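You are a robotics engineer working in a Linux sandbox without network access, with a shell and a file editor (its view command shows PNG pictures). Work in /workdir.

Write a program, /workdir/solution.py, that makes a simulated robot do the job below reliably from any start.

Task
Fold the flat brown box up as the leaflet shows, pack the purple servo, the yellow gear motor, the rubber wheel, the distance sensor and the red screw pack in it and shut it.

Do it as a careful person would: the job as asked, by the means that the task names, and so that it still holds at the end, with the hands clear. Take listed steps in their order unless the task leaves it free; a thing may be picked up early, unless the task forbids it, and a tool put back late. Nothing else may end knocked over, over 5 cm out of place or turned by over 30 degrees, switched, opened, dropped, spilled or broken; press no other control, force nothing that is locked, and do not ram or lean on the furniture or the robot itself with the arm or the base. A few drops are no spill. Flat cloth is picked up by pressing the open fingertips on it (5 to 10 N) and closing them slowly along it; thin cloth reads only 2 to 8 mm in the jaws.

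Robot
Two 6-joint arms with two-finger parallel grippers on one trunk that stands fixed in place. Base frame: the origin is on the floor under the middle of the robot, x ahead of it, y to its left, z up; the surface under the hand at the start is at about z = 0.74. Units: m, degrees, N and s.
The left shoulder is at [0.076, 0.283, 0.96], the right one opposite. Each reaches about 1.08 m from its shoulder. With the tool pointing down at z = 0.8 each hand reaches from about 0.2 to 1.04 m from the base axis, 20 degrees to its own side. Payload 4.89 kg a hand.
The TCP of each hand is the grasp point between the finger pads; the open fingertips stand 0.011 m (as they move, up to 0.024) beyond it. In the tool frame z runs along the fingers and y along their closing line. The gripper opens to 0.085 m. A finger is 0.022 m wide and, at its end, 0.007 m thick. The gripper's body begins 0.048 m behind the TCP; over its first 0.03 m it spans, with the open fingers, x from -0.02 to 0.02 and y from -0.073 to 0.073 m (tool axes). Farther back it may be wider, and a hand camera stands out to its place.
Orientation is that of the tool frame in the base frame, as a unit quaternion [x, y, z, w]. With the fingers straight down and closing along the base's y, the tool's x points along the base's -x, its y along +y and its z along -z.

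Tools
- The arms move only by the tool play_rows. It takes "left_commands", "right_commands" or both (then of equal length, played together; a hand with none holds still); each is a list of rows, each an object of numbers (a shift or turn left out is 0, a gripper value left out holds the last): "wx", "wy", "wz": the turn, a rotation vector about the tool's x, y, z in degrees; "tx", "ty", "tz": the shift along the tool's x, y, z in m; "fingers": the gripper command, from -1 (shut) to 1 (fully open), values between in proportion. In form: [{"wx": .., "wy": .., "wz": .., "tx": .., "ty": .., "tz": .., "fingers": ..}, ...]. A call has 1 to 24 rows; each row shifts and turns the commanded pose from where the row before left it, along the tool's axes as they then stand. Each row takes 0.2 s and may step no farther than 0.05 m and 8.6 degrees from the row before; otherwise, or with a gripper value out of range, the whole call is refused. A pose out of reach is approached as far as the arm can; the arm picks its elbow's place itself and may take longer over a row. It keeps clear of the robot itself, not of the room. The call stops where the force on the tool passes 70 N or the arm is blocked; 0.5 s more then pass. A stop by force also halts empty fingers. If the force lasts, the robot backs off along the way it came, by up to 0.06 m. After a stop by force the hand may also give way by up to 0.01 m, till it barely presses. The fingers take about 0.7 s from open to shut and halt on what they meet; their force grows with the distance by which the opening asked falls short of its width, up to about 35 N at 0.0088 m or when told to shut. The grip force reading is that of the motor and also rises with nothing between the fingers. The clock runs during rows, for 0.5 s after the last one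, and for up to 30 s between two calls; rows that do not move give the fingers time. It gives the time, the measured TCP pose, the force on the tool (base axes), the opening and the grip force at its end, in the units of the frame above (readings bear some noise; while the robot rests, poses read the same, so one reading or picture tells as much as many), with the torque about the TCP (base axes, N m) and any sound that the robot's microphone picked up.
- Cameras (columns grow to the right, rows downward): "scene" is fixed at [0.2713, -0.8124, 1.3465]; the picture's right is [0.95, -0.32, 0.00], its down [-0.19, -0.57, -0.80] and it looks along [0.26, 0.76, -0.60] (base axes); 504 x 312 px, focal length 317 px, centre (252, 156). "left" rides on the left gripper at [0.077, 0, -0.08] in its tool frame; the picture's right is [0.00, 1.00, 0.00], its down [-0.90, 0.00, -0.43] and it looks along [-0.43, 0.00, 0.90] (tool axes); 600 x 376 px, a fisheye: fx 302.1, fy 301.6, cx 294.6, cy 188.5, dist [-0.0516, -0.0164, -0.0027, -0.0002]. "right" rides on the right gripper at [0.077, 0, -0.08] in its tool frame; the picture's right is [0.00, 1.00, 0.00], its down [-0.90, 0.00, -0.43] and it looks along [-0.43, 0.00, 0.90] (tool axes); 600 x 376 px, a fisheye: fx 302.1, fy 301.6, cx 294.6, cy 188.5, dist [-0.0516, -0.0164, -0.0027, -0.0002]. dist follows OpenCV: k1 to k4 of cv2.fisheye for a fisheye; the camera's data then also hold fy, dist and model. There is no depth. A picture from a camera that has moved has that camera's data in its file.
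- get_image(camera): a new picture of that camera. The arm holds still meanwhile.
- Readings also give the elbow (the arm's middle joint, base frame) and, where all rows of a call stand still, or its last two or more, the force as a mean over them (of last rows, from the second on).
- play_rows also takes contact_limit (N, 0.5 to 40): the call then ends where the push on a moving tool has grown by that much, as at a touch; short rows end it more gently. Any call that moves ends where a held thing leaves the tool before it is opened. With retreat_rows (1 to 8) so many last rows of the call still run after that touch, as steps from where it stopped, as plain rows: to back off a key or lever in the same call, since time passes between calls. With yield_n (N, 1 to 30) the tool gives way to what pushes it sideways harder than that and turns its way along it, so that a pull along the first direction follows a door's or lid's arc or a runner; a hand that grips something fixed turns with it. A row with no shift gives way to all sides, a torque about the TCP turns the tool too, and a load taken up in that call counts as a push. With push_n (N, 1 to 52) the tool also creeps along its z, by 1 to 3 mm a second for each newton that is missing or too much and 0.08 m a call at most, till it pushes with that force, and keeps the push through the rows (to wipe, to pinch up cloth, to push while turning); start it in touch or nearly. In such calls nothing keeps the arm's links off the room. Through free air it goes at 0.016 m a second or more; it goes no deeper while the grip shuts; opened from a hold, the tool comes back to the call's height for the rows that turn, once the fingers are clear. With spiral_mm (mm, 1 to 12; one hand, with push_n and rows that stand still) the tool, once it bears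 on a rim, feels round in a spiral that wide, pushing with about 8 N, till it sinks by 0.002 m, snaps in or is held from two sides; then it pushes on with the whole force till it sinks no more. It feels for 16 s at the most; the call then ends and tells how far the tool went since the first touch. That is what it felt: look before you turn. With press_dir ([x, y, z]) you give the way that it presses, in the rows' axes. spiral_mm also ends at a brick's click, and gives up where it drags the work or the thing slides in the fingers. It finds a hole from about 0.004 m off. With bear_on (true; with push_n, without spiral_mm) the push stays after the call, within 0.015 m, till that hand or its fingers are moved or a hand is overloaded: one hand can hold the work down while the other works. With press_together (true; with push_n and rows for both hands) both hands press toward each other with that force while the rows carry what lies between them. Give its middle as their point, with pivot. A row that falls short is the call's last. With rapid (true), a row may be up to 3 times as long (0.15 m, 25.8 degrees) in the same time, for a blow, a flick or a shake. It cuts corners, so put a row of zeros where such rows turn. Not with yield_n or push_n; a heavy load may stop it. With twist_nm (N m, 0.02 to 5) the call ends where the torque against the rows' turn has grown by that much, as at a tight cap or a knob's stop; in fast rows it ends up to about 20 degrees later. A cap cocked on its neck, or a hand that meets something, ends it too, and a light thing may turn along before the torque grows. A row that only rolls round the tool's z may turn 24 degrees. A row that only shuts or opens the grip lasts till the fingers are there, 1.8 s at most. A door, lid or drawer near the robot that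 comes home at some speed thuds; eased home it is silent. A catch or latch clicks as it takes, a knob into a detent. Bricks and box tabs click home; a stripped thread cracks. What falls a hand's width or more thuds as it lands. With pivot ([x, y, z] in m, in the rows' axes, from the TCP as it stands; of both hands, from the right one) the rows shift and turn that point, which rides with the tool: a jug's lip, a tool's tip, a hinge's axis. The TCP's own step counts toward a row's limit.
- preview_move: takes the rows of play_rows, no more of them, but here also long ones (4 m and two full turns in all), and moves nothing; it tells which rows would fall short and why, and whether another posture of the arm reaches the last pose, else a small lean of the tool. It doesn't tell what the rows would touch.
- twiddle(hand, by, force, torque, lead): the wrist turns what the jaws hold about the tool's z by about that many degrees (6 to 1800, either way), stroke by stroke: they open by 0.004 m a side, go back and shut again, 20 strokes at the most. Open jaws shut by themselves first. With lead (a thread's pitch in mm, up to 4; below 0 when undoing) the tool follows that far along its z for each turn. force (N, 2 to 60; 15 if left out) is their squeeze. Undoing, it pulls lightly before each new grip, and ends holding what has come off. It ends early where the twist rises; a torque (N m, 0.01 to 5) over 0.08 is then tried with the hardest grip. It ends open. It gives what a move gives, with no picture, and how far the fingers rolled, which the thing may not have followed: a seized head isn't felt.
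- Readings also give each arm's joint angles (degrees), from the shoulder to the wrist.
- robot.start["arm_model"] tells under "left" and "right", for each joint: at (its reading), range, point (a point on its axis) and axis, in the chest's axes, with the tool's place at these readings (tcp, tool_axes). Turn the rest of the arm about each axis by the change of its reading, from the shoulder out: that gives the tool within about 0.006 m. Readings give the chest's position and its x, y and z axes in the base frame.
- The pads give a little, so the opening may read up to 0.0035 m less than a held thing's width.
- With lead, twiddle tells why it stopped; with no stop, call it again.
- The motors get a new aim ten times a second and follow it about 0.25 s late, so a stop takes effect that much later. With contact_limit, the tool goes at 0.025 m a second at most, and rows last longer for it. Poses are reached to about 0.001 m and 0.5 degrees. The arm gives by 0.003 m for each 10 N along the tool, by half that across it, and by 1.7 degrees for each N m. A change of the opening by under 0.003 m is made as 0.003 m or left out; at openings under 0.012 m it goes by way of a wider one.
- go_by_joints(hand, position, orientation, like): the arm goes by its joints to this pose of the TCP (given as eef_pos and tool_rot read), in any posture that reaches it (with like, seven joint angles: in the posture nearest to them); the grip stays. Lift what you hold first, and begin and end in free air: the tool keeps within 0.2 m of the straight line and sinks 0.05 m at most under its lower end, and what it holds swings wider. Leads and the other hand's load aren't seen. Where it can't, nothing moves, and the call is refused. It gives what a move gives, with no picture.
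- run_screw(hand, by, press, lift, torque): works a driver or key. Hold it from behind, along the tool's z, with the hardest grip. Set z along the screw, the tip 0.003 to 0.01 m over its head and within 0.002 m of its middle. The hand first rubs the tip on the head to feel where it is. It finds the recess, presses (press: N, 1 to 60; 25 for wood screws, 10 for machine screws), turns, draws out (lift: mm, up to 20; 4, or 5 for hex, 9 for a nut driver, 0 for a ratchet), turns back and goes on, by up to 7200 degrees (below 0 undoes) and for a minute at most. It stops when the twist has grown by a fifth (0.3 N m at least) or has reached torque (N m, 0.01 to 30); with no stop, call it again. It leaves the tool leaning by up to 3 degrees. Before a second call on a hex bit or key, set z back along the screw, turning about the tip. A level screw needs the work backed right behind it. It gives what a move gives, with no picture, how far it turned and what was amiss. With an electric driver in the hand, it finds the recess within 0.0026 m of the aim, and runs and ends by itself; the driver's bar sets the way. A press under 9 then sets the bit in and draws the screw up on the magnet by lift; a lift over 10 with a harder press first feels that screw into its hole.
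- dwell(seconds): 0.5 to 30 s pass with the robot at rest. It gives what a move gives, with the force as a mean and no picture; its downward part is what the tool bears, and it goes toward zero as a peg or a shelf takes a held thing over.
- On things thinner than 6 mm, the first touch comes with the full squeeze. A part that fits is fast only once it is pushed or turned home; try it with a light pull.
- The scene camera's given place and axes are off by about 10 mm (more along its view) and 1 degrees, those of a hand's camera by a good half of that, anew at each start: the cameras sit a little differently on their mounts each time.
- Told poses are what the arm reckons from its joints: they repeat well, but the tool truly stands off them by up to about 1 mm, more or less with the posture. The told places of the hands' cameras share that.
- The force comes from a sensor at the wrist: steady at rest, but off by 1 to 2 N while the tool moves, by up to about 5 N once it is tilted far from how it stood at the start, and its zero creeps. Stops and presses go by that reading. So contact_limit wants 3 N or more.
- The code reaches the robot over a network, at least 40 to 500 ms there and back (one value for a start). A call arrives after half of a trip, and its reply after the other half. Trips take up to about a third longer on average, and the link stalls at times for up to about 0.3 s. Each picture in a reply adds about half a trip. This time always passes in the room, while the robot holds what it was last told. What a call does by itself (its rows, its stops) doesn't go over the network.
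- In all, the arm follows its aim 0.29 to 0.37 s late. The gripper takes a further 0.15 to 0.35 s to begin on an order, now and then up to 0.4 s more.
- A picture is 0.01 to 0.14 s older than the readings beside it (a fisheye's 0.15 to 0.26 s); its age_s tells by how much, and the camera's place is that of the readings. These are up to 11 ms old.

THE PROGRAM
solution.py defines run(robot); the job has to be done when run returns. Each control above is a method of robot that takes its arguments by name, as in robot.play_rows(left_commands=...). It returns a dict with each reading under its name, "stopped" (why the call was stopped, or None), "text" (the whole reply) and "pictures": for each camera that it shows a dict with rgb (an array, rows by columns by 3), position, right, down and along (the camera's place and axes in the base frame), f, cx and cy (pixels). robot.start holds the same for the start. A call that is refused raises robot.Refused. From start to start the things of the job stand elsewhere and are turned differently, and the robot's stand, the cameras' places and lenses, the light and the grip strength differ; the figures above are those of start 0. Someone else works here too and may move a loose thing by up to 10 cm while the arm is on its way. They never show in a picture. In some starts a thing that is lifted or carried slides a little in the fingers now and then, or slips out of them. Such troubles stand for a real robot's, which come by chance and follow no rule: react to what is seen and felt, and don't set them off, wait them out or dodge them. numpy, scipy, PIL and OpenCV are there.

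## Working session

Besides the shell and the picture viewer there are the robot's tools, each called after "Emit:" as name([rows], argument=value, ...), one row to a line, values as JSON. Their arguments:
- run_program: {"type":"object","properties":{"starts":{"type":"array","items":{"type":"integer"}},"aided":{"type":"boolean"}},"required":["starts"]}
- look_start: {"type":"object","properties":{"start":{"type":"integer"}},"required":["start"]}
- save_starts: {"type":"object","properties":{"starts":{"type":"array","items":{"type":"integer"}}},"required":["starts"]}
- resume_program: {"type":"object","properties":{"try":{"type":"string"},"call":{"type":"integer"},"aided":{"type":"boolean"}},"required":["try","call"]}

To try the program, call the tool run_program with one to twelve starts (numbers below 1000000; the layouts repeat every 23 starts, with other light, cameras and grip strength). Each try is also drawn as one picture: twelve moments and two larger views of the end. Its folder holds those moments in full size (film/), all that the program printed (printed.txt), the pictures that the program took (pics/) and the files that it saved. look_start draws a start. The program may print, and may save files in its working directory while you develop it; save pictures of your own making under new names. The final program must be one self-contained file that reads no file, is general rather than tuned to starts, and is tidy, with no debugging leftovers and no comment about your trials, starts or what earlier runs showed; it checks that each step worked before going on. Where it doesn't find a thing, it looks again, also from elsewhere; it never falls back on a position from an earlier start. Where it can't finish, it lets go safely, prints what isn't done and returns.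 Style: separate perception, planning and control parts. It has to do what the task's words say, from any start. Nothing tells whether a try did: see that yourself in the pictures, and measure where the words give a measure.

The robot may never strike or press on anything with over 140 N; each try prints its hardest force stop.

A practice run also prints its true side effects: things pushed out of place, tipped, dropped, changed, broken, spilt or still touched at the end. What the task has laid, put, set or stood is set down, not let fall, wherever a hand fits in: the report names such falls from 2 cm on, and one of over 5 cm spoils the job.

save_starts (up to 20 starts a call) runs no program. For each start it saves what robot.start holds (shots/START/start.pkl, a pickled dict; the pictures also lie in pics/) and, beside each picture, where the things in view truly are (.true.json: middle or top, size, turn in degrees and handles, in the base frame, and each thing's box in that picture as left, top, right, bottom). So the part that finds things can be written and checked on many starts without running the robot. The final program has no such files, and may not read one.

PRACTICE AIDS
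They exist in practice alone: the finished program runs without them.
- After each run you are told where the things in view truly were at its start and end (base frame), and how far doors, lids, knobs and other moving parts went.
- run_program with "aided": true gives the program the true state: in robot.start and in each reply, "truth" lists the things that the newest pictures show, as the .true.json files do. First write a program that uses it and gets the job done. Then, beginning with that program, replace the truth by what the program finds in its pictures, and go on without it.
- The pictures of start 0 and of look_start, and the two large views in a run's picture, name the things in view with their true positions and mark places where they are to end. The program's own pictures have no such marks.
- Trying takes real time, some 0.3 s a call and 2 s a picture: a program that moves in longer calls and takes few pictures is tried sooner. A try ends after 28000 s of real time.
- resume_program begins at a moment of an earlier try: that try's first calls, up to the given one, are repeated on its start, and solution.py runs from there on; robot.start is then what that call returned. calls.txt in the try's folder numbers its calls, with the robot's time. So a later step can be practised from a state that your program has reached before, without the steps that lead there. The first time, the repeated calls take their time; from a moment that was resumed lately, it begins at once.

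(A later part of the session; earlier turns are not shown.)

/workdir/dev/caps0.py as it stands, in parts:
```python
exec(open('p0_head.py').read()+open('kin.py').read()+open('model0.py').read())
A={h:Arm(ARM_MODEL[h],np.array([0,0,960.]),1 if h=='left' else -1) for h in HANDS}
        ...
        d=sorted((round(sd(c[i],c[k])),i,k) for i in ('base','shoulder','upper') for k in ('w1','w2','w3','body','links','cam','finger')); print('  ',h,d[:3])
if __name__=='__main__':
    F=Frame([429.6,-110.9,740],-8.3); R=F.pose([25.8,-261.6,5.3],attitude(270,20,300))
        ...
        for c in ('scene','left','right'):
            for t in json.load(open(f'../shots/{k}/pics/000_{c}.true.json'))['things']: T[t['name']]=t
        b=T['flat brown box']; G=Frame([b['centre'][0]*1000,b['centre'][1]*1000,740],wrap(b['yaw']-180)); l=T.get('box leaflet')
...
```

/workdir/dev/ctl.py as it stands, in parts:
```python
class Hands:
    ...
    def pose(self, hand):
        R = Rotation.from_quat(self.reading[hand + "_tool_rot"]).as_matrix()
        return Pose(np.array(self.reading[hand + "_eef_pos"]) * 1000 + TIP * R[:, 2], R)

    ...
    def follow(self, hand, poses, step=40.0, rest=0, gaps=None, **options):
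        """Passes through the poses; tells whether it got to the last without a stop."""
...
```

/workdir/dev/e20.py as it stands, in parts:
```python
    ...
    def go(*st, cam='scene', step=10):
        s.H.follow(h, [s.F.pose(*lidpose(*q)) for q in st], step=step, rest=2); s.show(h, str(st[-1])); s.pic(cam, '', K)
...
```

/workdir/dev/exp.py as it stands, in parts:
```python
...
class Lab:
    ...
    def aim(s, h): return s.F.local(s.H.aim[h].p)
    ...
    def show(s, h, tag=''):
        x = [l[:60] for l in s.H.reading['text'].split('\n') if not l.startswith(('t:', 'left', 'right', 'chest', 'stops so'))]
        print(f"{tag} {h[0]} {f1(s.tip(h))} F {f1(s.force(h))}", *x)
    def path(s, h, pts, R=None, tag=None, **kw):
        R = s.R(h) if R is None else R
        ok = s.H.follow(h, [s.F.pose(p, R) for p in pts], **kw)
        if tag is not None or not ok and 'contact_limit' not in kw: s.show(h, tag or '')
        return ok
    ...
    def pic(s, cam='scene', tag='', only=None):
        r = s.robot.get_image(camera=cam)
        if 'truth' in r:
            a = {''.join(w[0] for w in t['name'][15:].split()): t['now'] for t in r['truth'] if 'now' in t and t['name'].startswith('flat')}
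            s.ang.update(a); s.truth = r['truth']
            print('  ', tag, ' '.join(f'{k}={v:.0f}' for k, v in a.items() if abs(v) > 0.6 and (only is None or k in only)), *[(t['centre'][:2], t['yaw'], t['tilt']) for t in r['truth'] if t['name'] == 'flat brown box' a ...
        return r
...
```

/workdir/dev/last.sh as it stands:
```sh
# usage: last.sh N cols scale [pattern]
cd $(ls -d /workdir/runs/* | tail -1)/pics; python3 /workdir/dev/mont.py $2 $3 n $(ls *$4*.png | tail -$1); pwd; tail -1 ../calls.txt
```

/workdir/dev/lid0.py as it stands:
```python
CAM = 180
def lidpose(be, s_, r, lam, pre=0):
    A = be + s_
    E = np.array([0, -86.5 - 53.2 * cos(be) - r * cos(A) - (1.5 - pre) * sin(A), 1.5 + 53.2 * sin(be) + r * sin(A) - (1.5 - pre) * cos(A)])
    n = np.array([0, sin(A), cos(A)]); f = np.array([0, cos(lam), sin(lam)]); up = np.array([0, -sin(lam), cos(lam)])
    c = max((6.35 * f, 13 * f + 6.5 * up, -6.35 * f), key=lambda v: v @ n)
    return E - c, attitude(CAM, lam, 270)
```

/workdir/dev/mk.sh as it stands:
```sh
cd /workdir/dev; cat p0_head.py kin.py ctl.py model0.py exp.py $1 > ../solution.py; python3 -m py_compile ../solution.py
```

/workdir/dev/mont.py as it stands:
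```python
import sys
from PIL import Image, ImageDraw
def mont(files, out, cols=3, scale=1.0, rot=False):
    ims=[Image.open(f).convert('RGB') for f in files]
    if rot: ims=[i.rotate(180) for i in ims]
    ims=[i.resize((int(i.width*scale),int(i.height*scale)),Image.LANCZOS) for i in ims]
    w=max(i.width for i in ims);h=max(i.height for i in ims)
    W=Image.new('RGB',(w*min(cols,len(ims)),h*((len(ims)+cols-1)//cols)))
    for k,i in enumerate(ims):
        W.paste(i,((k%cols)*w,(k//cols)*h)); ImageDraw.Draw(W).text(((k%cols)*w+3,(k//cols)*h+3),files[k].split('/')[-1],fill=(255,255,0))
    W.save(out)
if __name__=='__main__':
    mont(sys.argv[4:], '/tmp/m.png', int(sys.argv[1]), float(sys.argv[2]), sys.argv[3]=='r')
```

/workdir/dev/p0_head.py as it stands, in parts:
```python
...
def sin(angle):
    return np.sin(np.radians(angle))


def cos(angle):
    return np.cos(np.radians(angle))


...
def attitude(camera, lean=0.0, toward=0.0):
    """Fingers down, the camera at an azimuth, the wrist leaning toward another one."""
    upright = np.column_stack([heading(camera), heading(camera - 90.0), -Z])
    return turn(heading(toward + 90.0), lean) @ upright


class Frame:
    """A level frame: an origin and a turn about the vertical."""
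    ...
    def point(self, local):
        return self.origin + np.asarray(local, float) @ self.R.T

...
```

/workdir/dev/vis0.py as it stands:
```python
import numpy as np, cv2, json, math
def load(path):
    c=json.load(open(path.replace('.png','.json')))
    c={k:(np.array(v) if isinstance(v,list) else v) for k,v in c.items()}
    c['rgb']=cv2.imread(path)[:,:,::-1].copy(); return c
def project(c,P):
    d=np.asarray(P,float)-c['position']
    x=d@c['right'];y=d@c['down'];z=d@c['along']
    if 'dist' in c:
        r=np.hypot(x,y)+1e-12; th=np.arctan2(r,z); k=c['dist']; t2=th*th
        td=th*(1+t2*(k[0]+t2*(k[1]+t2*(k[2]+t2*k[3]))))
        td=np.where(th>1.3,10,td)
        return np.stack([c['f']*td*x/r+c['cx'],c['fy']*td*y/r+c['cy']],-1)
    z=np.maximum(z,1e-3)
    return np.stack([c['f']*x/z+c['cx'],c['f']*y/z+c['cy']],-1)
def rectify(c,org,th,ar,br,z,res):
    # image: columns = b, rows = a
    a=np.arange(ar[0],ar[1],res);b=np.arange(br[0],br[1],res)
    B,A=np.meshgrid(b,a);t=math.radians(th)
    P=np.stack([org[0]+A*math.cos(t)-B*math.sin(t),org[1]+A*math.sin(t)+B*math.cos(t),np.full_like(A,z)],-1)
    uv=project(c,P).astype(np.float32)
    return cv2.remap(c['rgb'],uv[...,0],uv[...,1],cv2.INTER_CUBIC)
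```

View /tmp/m.png

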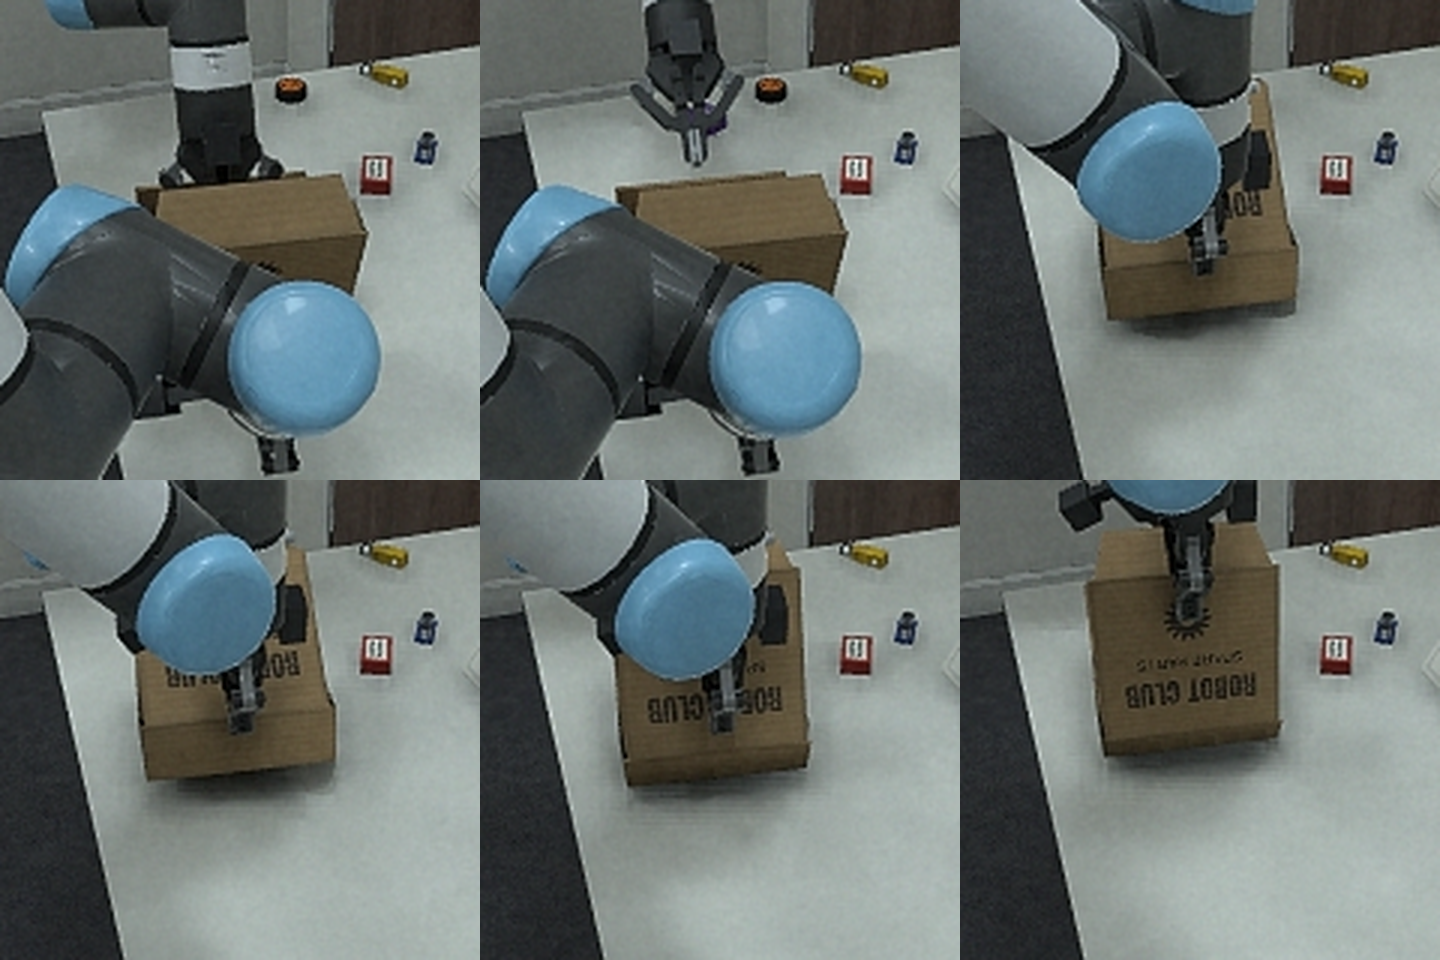

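```bash
cd /workdir/runs; cat 029_start0/printed.txt; tail -12 028_start0/printed.txt; cd 034_start0; tail -3 calls.txt; python3 - <<'EOF'
import sys; sys.path.insert(0,'/workdir/dev')
from vis0 import *
import glob
best=None
for k in range(23):
    for c in ('left','right'):
        cam=load(f'/workdir/shots/{k}/pics/000_{c}.png')
        T={t['name']:t for t in json.load(open(f'/workdir/shots/{k}/pics/000_{c}.true.json'))['things']}
        if 'flat brown box' in T:
            b=T['flat brown box']; print(k,c,b['box'],cam['position'].round(2),end=' | ')
EOF
```

```text
hold l 0.2,86.1,55.9 F -5.4,5.1,21.6
frame 436.6,-112.7,-8.2 4
(91, 25, 8, 30) r -0.8,-89.3,59.6 F 0.6,-2.3,0.2
    bw=88 l=30 rbe=90 lbe=90 rlw=90 llw=92
(91, 50, 24, 10) r -0.7,-73.9,70.2 F -0.7,-3.1,1.2
    l=47 bw=90 lf=94 rbe=90 lbe=90 llw=92 rlw=90
(91, 70, 70, 0) r -0.5,-25.5,79.7 F 0.1,-1.0,1.3
    l=69 lf=94 llw=92 rlw=90 bw=90 rbe=90 lbe=90
(91, 80, 135, 0) r -0.8,41.7,77.5 F -0.2,-0.1,0.6
    lf=98 l=80 rlw=90 llw=92 bw=90
(91, 90, 135, 0) r -0.3,56.2,54.9 F -0.8,-4.0,4.4
    lf=98 l=90 rlw=90 llw=92 bw=90
off r -0.9,54.7,69.0 F 0.3,-5.1,-10.0
    lf=95 l=86 rlw=90 llw=92 bw=89
off r -3.5,43.8,102.4 F -0.8,-0.7,-1.5 stopped in row 5 (left hand): the force on the tool passed i
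    lf=95 l=76 rlw=90 llw=92 bw=86 ([0.437, -0.115], 171.0, 0)
    lf=95 l=24 rlw=90 llw=92 rbe=86 ([0.436, -0.113], 171.0, 0)
in r -0.3,-195.4,74.4 F -0.4,-2.1,0.2
    l=50 lf=94 rlw=90 llw=92 rbe=86 ([0.436, -0.112], 171.0, 0)
in r -0.1,-158.6,6.1 F -0.2,-1.9,-0.2
    bw=18 l=53 rbe=86 lbe=86 rlw=90 ([0.436, -0.113], 171.0, 0)
(40, 40, 3, 42, 1) r 0.1,-135.8,25.4 F 0.5,-5.4,-0.4
    bw=36 l=45 rbe=86 lbe=86 rlw=90
(91, 0, -5, 30) r 0.6,-96.1,37.4 F -0.1,-2.3,0.8
    bw=88 rbe=89 lbe=89 l=29 rlw=90
(30, 10, 0, 40) r 0.3,-140.1,13.4 F -0.2,-0.8,-0.6
    bw=46 l=28 rbe=86 lbe=86 rlw=90
   free rbe=86 lbe=86 bw=35 l=25 lf=94
184 339.8 s get_image
185 360.4 s dwell
186 360.4 s get_image
0 left [4, -1, 104, 141] [0.47 0.34 1.13] | 0 right [328, -118, 530, 22] [ 0.63 -0.26  1.07] | 1 left [26, -31, 166, 125] [0.48 0.08 1.13] | 1 right [385, -17, 532, 139] [ 0.45 -0.46  1.09] | 2 left [63, 113, 152, 246] [0.44 0.21 1.15] | 2 right [379, -25, 549, 179] [ 0.62 -0.37  1.06] | 3 left [-9, -52, 113, 128] [0.53 0.22 1.07] | 3 right [293, -56, 479, 116] [ 0.48 -0.3   1.13] | 4 left [10, 84, 86, 214] [0.63 0.28 1.09] | 4 right [297, 174, 437, 290] [ 0.48 -0.26  1.09] | 5 left [6, -27, 116, 114] [0.56 0.34 1.15] | 5 right [323, -53, 510, 119] [ 0.5  -0.24  1.08] | 6 left [12, -83, 151, 66] [0.57 0.37 1.14] | 6 right [245, -80, 416, 43] [ 0.48 -0.06  1.13] | 7 left [18, 44, 109, 173] [0.45 0.2  1.12] | 7 right [304, -104, 514, 68] [ 0.61 -0.33  1.06] | 8 left [10, -38, 130, 137] [0.49 0.2  1.11] | 8 right [349, -116, 546, 54] [ 0.63 -0.37  1.11] | 9 left [-6, -65, 125, 111] [0.56 0.27 1.06] | 9 right [347, -99, 514, 45] [ 0.6  -0.3   1.13] | 10 left [11, -76, 116, 49] [0.57 0.44 1.15] | 10 right [215, -116, 404, -43] [ 0.56 -0.08  1.08] | 11 left [-2, -55, 110, 91] [0.55 0.32 1.12] | 11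 right [315, -81, 464, 40] [ 0.56 -0.28  1.15] | 12 left [13, -43, 136, 119] [0.52 0.21 1.13] | 12 right [232, -85, 444, 72] [ 0.53 -0.19  1.09] | 13 left [-3, -47, 100, 98] [0.62 0.41 1.12] | 13 right [252, -23, 444, 146] [ 0.47 -0.13  1.07] | 14 left [21, 8, 136, 152] [0.48 0.28 1.14] | 14 right [291, -75, 482, 101] [ 0.55 -0.2   1.06] | 15 left [15, -52, 145, 91] [0.53 0.21 1.16] | 15 right [352, -115, 537, 27] [ 0.61 -0.36  1.09] | 16 left [-12, -11, 84, 152] [0.49 0.4  1.05] | 16 right [310, -37, 501, 149] [ 0.46 -0.18  1.08] | 17 left [16, -77, 116, 37] [0.63 0.25 1.09] | 17 right [346, -116, 548, 34] [ 0.59 -0.36  1.08] | 18 left [-13, 30, 72, 178] [0.62 0.32 1.06] | 18 right [253, 127, 385, 245] [ 0.45 -0.19  1.16] | 19 left [0, 8, 39, 83] [0.58 0.41 1.07] | 19 right [198, -56, 367, 81] [ 0.47 -0.14  1.15] | 20 left [0, -70, 114, 83] [0.6  0.31 1.09] | 20 right [307, -81, 501, 89] [ 0.51 -0.26  1.09] | 21 left [-6, -41, 103, 111] [0.61 0.28 1.12] | 21 right [247, -62, 408, 68] [ 0.57 -0.25  1.15] | 22 left [48, -28, 193, 135] [0.48 0.08 1.15] | 22 right [346, -3, 501, 186] [ 0.41 -0.39  1.08] | 
```

```bash
cd /workdir/dev; cat > e21.py <<'EOF'
def run(robot):
    s = Lab(robot, (445, -16), -8.0); K = None
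    s.path('right', [[0, -20, 260], [0, -330, 260]], step=30)
    s.go('left', [150, -60, 45], attitude(0, 48, 0), top=260); s.pic('left', '', K)
    s.go('left', [0, 20, 90], attitude(90, 40, 90), top=150) if False else None
    s.path('left', [[160, -60, 130], [130, 120, 130]]); s.go('left', [60, 60, 80], attitude(90, 35, 90), top=130); s.pic('left', '', K)
EOF
sh mk.sh e21.py; cd ../runs/034_start0; cat calls.txt | wc -l; grep -n . calls.txt | sed -n '1,3p;140,147p'
```

```text
186
1:1 1.7 s play_rows
2:2 3.6 s play_rows
3:3 7.7 s play_rows
140:140 276.3 s play_rows
141:141 276.4 s get_image
142:142 281.1 s play_rows
143:143 281.1 s get_image
144:144 284.9 s play_rows
145:145 286.9 s play_rows
146:146 287.2 s get_image
147:147 289.9 s play_rows
```

Emit:
resume_program(try="034_start0", call=185, aided=true)

```text
start 0: the program crashed; ended at 370 s after 3 calls; force stops 1, the hardest at 79 N; side effects: none; picture: runs/035_start0/film.png
truly, at the start (base frame, m): flat brown box middle [0.423, -0.108, 0.741], turned 172.0 degrees; purple servo middle [0.495, 0.162, 0.75], turned 114.0 degrees; flat brown box inside top [0.423, -0.11, 0.743], turned 172.0 degrees; yellow gear motor middle [0.727, 0.214, 0.749], turned 131.0 degrees; rubber wheel middle [0.597, 0.21, 0.749], turned 67.0 degrees; distance sensor middle [0.707, 0.032, 0.749], turned -121.0 degrees; red screw pack middle [0.629, -0.004, 0.749], turned 67.0 degrees; box leaflet middle [0.817, -0.257, 0.873], turned -87.0 degrees; flat brown box left back ear middle [0.519, -0.235, 0.741], turned to 0.0 degrees (shut 90.0, open 0.0); flat brown box left side middle [0.535, -0.124, 0.741], turned to -0.0 degrees (shut 90.0, open 0.0); flat brown box left lid wing middle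 [0.494, -0.345, 0.741], turned to 0.0 degrees (shut 90.0, open 0.0); flat brown box left front ear middle [0.551, -0.013, 0.741], turned to -0.0 degrees (shut 90.0, open 0.0); flat brown box back wall middle [0.407, -0.221, 0.741], turned to -0.0 degrees (shut 90.0, open 0.0); flat brown box lid middle [0.392, -0.327, 0.741], turned to 0.0 degrees (shut 90.0, open 0.0); flat brown box inner wall middle [0.447, 0.063, 0.741], turned to -0.0 degrees (shut 90.0, open 0.0); flat brown box lid flap middle [0.378, -0.43, 0.741], turned to 0.0 degrees (shut 90.0, open 0.0)
truly, at the end (base frame, m): flat brown box middle [0.446, -0.014, 0.741], turned 172.0 degrees; flat brown box inside top [0.445, -0.015, 0.743], turned 172.0 degrees; yellow gear motor middle [0.727, 0.214, 0.749], turned 131.0 degrees; rubber wheel middle [0.597, 0.21, 0.749], turned 67.0 degrees; distance sensor middle [0.707, 0.032, 0.749], turned -121.0 degrees; red screw pack middle [0.629, -0.004, 0.749], turned 67.0 degrees; flat brown box left lid wing middle [0.512, -0.146, 0.866], turned to 85.3 degrees (shut 90.0, open 0.0); flat brown box left side middle [0.532, -0.025, 0.768], turned to 88.7 degrees (shut 90.0, open 0.0); flat brown box lid middle [0.427, -0.154, 0.859], turned to 33.4 degrees (shut 90.0, open 0.0); flat brown box lid flap middle [0.426, -0.157, 0.955], turned to 49.8 degrees (shut 90.0, open 0.0); flat brown box wall top middle [0.457, 0.069, 0.795], turned to 80.8 degrees (shut 90.0, open 0.0); flat brown box back wall middle [0.432, -0.118, 0.76], turned to 44.5 degrees (shut 90.0, open 0.0); flat brown box inner wall middle [0.456, 0.065, 0.769], turned to 98.4 degrees (shut 90.0, open 0.0); flat brown box front wall middle [0.457, 0.072, 0.768], turned to 89.5 degrees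 (shut 90.0, open 0.0); flat brown box right lid wing middle [0.346, -0.124, 0.866], turned to 85.3 degrees (shut 90.0, open 0.0); flat brown box right front ear middle [0.399, 0.077, 0.769], turned to 89.6 degrees (shut 90.0, open 0.0)
truly, parts that move: flat brown box left back ear turns from 90 (shut) to 0 (open) degrees: 0 at the start, 0 to 0 on the way, 0 at the end; flat brown box left side turns from 90 (shut) to 0 (open) degrees: -0 at the start, -0 to 88.7 on the way, 88.7 at the end; flat brown box left lid wing turns from 90 (shut) to 0 (open) degrees: 0 at the start, 0 to 88.9 on the way, 85.3 at the end; flat brown box left front ear turns from 90 (shut) to 0 (open) degrees: -0 at the start, -0 to -0 on the way, -0 at the end; flat brown box back wall turns from 90 (shut) to 0 (open) degrees: -0 at the start, -0 to 91.7 on the way, 44.5 at the end; flat brown box lid turns from 90 (shut) to 0 (open) degrees: 0 at the start, 0 to 65.1 on the way, 33.4 at the end; flat brown box inner wall turns from 90 (shut) to 0 (open) degrees: -0 at the start, -0 to 98.6 on the way, 98.4 at the end; flat brown box lid flap turns from 90 (shut) to 0 (open) degrees: 0 at the start, 0 to 55.9 on the way, 49.8 at the end
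GO OFF 150.0,-60.0,45.0 l 137.1,-18.7,153.4 F -0.5,1.5,1.1
ngles: [-18.8, -24.5, 0.0, 126.5, 100.0, 79.5, -11.3]
right_elbow: [-0.1048, -0.3571, 1.3469]
left joints allow a turn about the tool's z of: [20.0, -320.0]
chest position: [-0.0001, -0.0001, 0.9599]
chest axes: [[1.0, 0.0, 0.0], [0.0, 1.0, 0.0], [0.0, 0.0, 1.0]]
stops so far: 3, the hardest at 79 N
Traceback (most recent call last):
  File "solution.py", line 354, in run
    s.go('left', [150, -60, 45], attitude(0, 48, 0), top=260); s.pic('left', '', K)
    ~~~~^^^^^^^^^^^^^^^^^^^^^^^^^^^^^^^^^^^^^^^^^^^^^^^^^^^^^
  File "solution.py", line 237, in go
    if np.linalg.norm(s.H.pose(h).p - e.p) > 5: s.show(h, 'GO OFF ' + f1(p)); print(s.H.reading['text'][-300:]); raise Trouble
                                                                                                                 ^^^^^^^^^^^^^
<run_path>.Trouble
```

```bash
cd /workdir/dev; sh last.sh 2 1 1.7
```

```text
/workdir/devlast.sh: line 2: cd: /workdir/runs/035_start0/pics: No such file or directory
ls: cannot access '**.png': No such file or directory
Traceback (most recent call last):
  File "/workdir/dev/mont.py", line 13, in <module>
    mont(sys.argv[4:], '/tmp/m.png', int(sys.argv[1]), float(sys.argv[2]), sys.argv[3]=='r')
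    ~~~~^^^^^^^^^^^^^^^^^^^^^^^^^^^^^^^^^^^^^^^^^^^^^^^^^^^^^^^^^^^^^^^^^^^^^^^^^^^^^^^^^^^^
  File "/workdir/dev/mont.py", line 7, in mont
    w=max(i.width for i in ims);h=max(i.height for i in ims)
ValueError: max() iterable argument is empty
tail: cannot open '../calls.txt' for reading: No such file or directory
```

View /tmp/m.png

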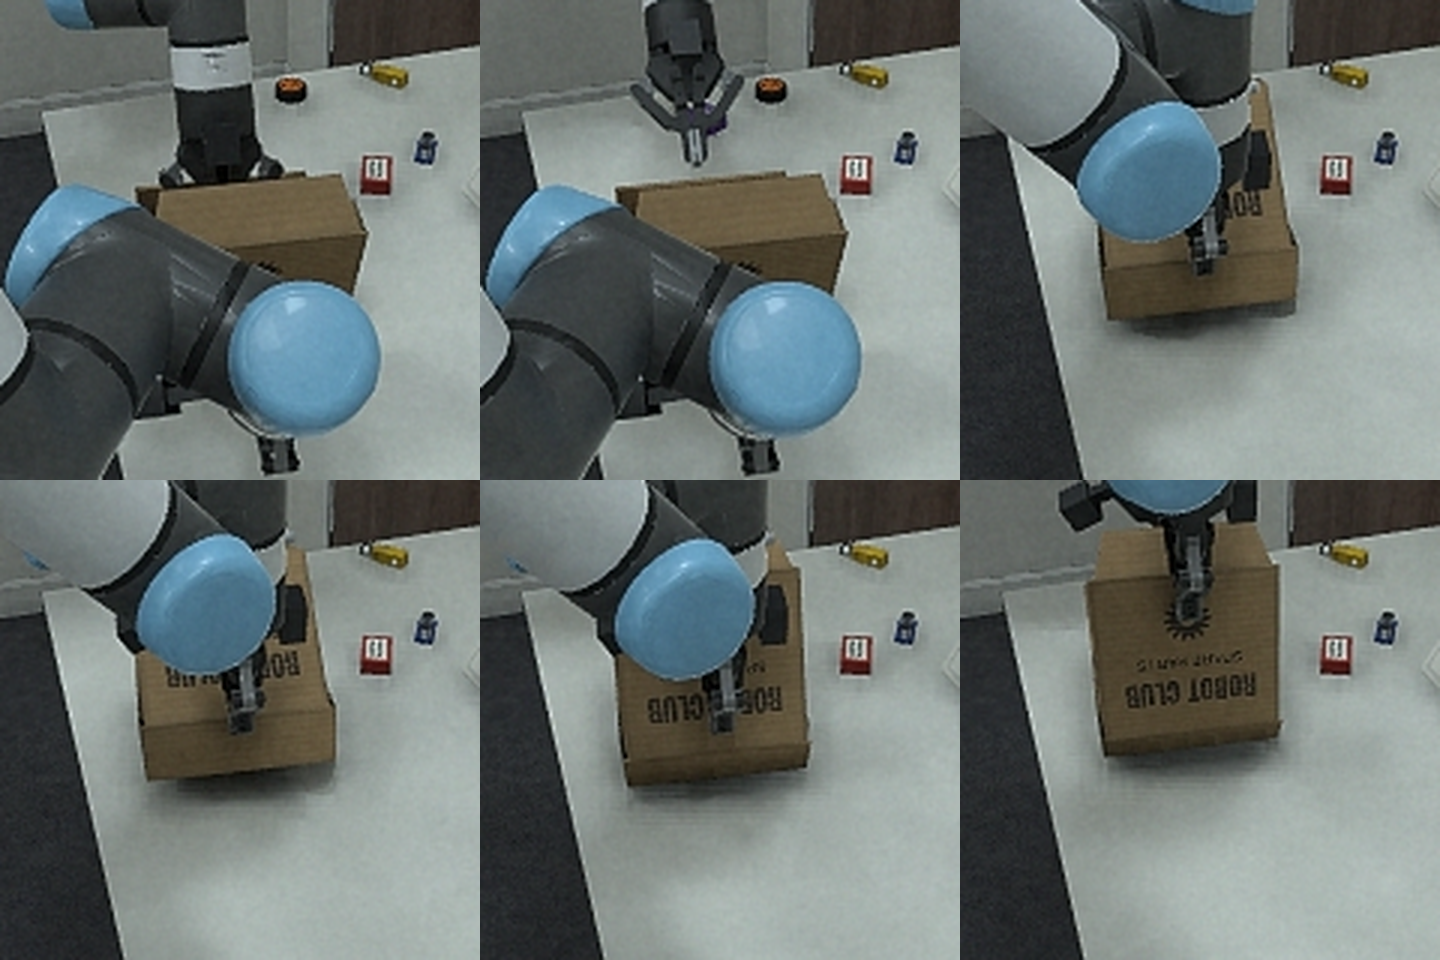

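```bash
cd /workdir/dev
sed -n '159,165p' ../runs/034_start0/calls.txt
cat lid0.py > e22.py; cat >> e22.py <<'EOF'
def roll(lam, hc, K=(0, -89.9, 54.7)):
    n = np.array([0, cos(lam), sin(lam)]); up = np.array([0, -sin(lam), cos(lam)])
    return np.array(K) - 13 * n - hc * up, attitude(CAM, lam, 270)
def run(robot):
    s = Lab(robot, (433.3, -111.0), -7.7); K = ('bw', 'l', 'lf', 'llw', 'rlw'); h = 'right'
    def mv(*ps, cam='scene', step=10, tag='A'):
        s.H.follow(h, [s.F.pose(*q) for q in ps], step=step, rest=2, contact_limit=25); s.show(h, tag); s.show('left'); s.pic(cam, '', K)
        if s.H.reading['stopped']: raise Trouble
    L = lidpose
    mv(L(33, 0, -13, 50), L(45, 0, -13, 42), L(60, 0, -13, 35), L(75, 0, -13, 25), L(88, 0, -13, 10))
    mv(roll(0, 20), roll(-10, 20), roll(-20, 20), roll(-30, 20))
    mv(roll(-34, 10), roll(-36, 0))
    mv(L(80, 75, 25, -25), L(80, 75, 45, -5), L(80, 75, 65, 10))
    s.path('left', [[0, 140, 40], [0, 150, 84]], step=15); s.path('left', [[0, 135, 84]], attitude(90, 8, 90), rest=1); s.pic('scene', 'B off', K); s.show(h)
    G = np.array([0, 52, 123.])
    T = lambda f: G + 45 * np.array([0, -cos(155 + f), sin(155 + f)]) + [0, 10, -22]
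    s.path('left', [T(f) for f in (51, 63, 75, 87)], step=5, rest=2, tag='tuck'); s.pic('scene', 'tuck', K); s.show(h)
    mv(L(81, 81, 65, 10), L(83, 86, 65, 10), step=3)
    s.path('left', [[0, 110, 70], [0, 170, 120]], step=15, rest=1); s.pic('scene', 'B off', K)
    mv(L(85, 90, 65, 10), L(86, 95, 65, 10), step=3)
    s.path(h, [s.aim(h) + Z * 15], step=3, rest=2, tag='off'); s.pic('scene', '', K)
    s.path(h, [s.aim(h) + [0, -100, 100]], step=20, rest=2, tag='off'); s.pic('scene', '', K)
    robot.dwell(seconds=20); s.pic('scene', '', K)
EOF
sh mk.sh e22.py
```

```text
159 304.0 s get_image
160 305.1 s play_rows
161 307.8 s play_rows
162 307.9 s get_image
163 309.6 s play_rows
164 313.9 s play_rows
165 313.9 s get_image
```

Emit:
resume_program(try="034_start0", call=163, aided=true)

```text
start 0: the program ran to its end; ended at 366 s after 25 calls; force stops 0; side effects: none; picture: runs/036_start0/film.png
truly, at the start (base frame, m): flat brown box middle [0.423, -0.108, 0.741], turned 172.0 degrees; purple servo middle [0.495, 0.162, 0.75], turned 114.0 degrees; flat brown box inside top [0.423, -0.11, 0.743], turned 172.0 degrees; yellow gear motor middle [0.727, 0.214, 0.749], turned 131.0 degrees; rubber wheel middle [0.597, 0.21, 0.749], turned 67.0 degrees; distance sensor middle [0.707, 0.032, 0.749], turned -121.0 degrees; red screw pack middle [0.629, -0.004, 0.749], turned 67.0 degrees; box leaflet middle [0.817, -0.257, 0.873], turned -87.0 degrees; flat brown box left back ear middle [0.519, -0.235, 0.741], turned to 0.0 degrees (shut 90.0, open 0.0); flat brown box left side middle [0.535, -0.124, 0.741], turned to -0.0 degrees (shut 90.0, open 0.0); flat brown box left lid wing middle [0.494, -0.345, 0.741], turned to 0.0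 degrees (shut 90.0, open 0.0); flat brown box left front ear middle [0.551, -0.013, 0.741], turned to -0.0 degrees (shut 90.0, open 0.0); flat brown box back wall middle [0.407, -0.221, 0.741], turned to -0.0 degrees (shut 90.0, open 0.0); flat brown box lid middle [0.392, -0.327, 0.741], turned to 0.0 degrees (shut 90.0, open 0.0); flat brown box inner wall middle [0.447, 0.063, 0.741], turned to -0.0 degrees (shut 90.0, open 0.0); flat brown box lid flap middle [0.378, -0.43, 0.741], turned to 0.0 degrees (shut 90.0, open 0.0)
truly, at the end (base frame, m): flat brown box middle [0.436, -0.098, 0.741], turned 172.0 degrees; purple servo middle [0.495, 0.162, 0.75], turned 114.0 degrees; yellow gear motor middle [0.727, 0.214, 0.749], turned 131.0 degrees; rubber wheel middle [0.597, 0.21, 0.749], turned 67.0 degrees; distance sensor middle [0.707, 0.032, 0.749], turned -121.0 degrees; red screw pack middle [0.629, -0.004, 0.749], turned 67.0 degrees; flat brown box wall top middle [0.447, -0.016, 0.795], turned to 80.7 degrees (shut 90.0, open 0.0); flat brown box front wall middle [0.447, -0.012, 0.768], turned to 89.5 degrees (shut 90.0, open 0.0); flat brown box inner wall middle [0.446, -0.019, 0.769], turned to 98.4 degrees (shut 90.0, open 0.0); flat brown box right front ear middle [0.39, -0.008, 0.768], turned to 89.6 degrees (shut 90.0, open 0.0); flat brown box back wall middle [0.424, -0.184, 0.768], turned to 90.0 degrees (shut 90.0, open 0.0); flat brown box lid middle [0.435, -0.103, 0.795], turned to 89.6 degrees (shut 90.0, open 0.0); flat brown box right lid wing middle [0.353, -0.088, 0.775], turned to 88.3 degrees (shut 90.0, open 0.0); flat brown box left lid wing middle [0.517, -0.111, 0.775], turned to 88.9 degrees (shut 90.0, open 0.0); flat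 brown box right side middle [0.349, -0.087, 0.768], turned to 89.2 degrees (shut 90.0, open 0.0); flat brown box left side middle [0.522, -0.11, 0.768], turned to 89.2 degrees (shut 90.0, open 0.0)
truly, parts that move: flat brown box left back ear turns from 90 (shut) to 0 (open) degrees: 0 at the start, 0 to 0 on the way, 0 at the end; flat brown box left side turns from 90 (shut) to 0 (open) degrees: -0 at the start, -0 to 89.2 on the way, 89.2 at the end; flat brown box left lid wing turns from 90 (shut) to 0 (open) degrees: 0 at the start, 0 to 88.9 on the way, 88.9 at the end; flat brown box left front ear turns from 90 (shut) to 0 (open) degrees: -0 at the start, -0 to -0 on the way, -0 at the end; flat brown box back wall turns from 90 (shut) to 0 (open) degrees: -0 at the start, -0 to 90.5 on the way, 90 at the end; flat brown box lid turns from 90 (shut) to 0 (open) degrees: 0 at the start, 0 to 89.6 on the way, 89.6 at the end; flat brown box inner wall turns from 90 (shut) to 0 (open) degrees: -0 at the start, -0 to 98.6 on the way, 98.4 at the end; flat brown box lid flap turns from 90 (shut) to 0 (open) degrees: 0 at the start, 0 to 108.4 on the way, 90.6 at the end
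A r -0.0,-100.8,33.5 F 0.0,-2.3,-0.7
 l 0.5,97.4,36.2 F -1.6,6.0,0.7
    bw=85 l=35 llw=89 rlw=88
A r -0.0,-110.7,44.9 F 0.0,0.7,1.8
 l 0.5,97.0,36.2 F -1.5,4.1,0.7
    bw=90 lf=50 l=66 llw=89 rlw=88
A r -0.3,-100.4,63.4 F -0.9,0.1,1.3
 l 0.5,97.1,36.2 F -1.4,4.4,0.9
    bw=90 lf=50 l=64 llw=89 rlw=88
A r 0.2,-44.2,82.2 F -0.5,-0.4,0.2
 l 0.5,97.1,36.3 F -1.3,4.9,0.8
    l=59 bw=90 lf=50 llw=89 rlw=88
   B off l=59 lf=50 bw=90 llw=89 rlw=88
 r 0.3,-44.3,82.2 F -0.3,-0.3,0.8
tuck l -0.7,83.7,61.5 F -0.9,3.1,0.1
   tuck l=57 lf=92 bw=90 llw=89 rlw=88
 r 0.6,-44.8,83.3 F -0.9,-2.6,3.1
A r 0.7,-36.7,68.6 F -2.2,-3.4,5.0
 l -1.0,83.9,61.3 F -0.4,3.0,-0.2
    lf=108 l=74 bw=90 llw=89 rlw=88
   B off l=75 bw=90 llw=89 rlw=88 lf=97
A r 0.4,-19.3,56.8 F -0.1,-0.3,2.7
 l -0.3,170.0,120.1 F -0.7,0.2,-0.2
    l=89 bw=90 llw=89 rlw=88 lf=91
off r 0.4,-19.1,70.8 F 0.1,0.1,-0.6
    l=90 bw=90 llw=89 rlw=88 lf=91
off r 0.4,-118.7,171.1 F -0.2,-0.6,-0.1
    lf=91 bw=90 l=90 rlw=88 llw=89
    lf=91 bw=90 l=90 rlw=88 llw=89
```

```bash
cd /workdir/dev
cat > lay.py <<'EOF'
exec(open('p0_head.py').read())
import json, pickle
from vis0 import load, project
def truth(k):
    T={}
    for c in ('scene','left','right'):
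        for t in json.load(open(f'../shots/{k}/pics/000_{c}.true.json'))['things']: T[t['name']]=t
    return T
OUT=np.array([(79,196),(83,146),(86.5,86.5),(89.5,86.5),(89.5,142),(139,142),(140,-142),(89.5,-142),(86,-147),(126,-198),(126,-282),(82,-300),(66,-348)])
OUT=np.r_[OUT,OUT[::-1]*[-1,1]]
if __name__=='__main__':
    tiles=[]
    for k in range(23):
        T=truth(k); res=3.6
        x=np.arange(1200,50,-res); y=np.arange(560,-760,-res); Yg,Xg=np.meshgrid(y,x)
        c=load(f'../shots/{k}/pics/000_scene.png'); uv=project(c,np.stack([Xg,Yg,Xg*0+740],-1)/1000).astype(np.float32)
        im=cv2.remap(c['rgb'],uv[...,0],uv[...,1],cv2.INTER_LINEAR)
        for h in ('left','right'):
            c=load(f'../shots/{k}/pics/000_{h}.png'); uv=project(c,np.stack([Xg,Yg,Xg*0+740],-1)/1000).astype(np.float32)
            m=(uv[...,0]>0)&(uv[...,0]<599)&(uv[...,1]>0)&(uv[...,1]<250)
            im[m]=cv2.remap(c['rgb'],uv[...,0],uv[...,1],cv2.INTER_LINEAR)[m]
        im=im[...,::-1].copy()
        px=lambda P:np.stack([(560-P[...,1])/res,(1200-P[...,0])/res],-1).round().astype(np.int32)
        for n,t in T.items():
            if 'size' not in t or 'centre' not in t: continue
            F=Frame(np.array(t['centre'])*1000,t['yaw']); w,d=np.array(t['size'][:2])*500
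            P=np.array([(w,d),(-w,d),(-w,-d),(w,-d)]) if n!='flat brown box' else -OUT
            cv2.polylines(im,[px(F.point(np.c_[P,0*P[:,0]]))],True,(0,0,255) if n=='box leaflet' else (255,0,0),1)
        cv2.putText(im,str(k),(5,20),0,0.7,(0,255,255),2); tiles.append(im)
    tiles.append(tiles[0]*0)
    for j in range(2): cv2.imwrite(f'/tmp/l{j}.png',np.vstack([np.hstack(tiles[j*12+r*4:j*12+r*4+4]) for r in range(3)]))
EOF
python3 lay.py
```

```text
(no output)
```

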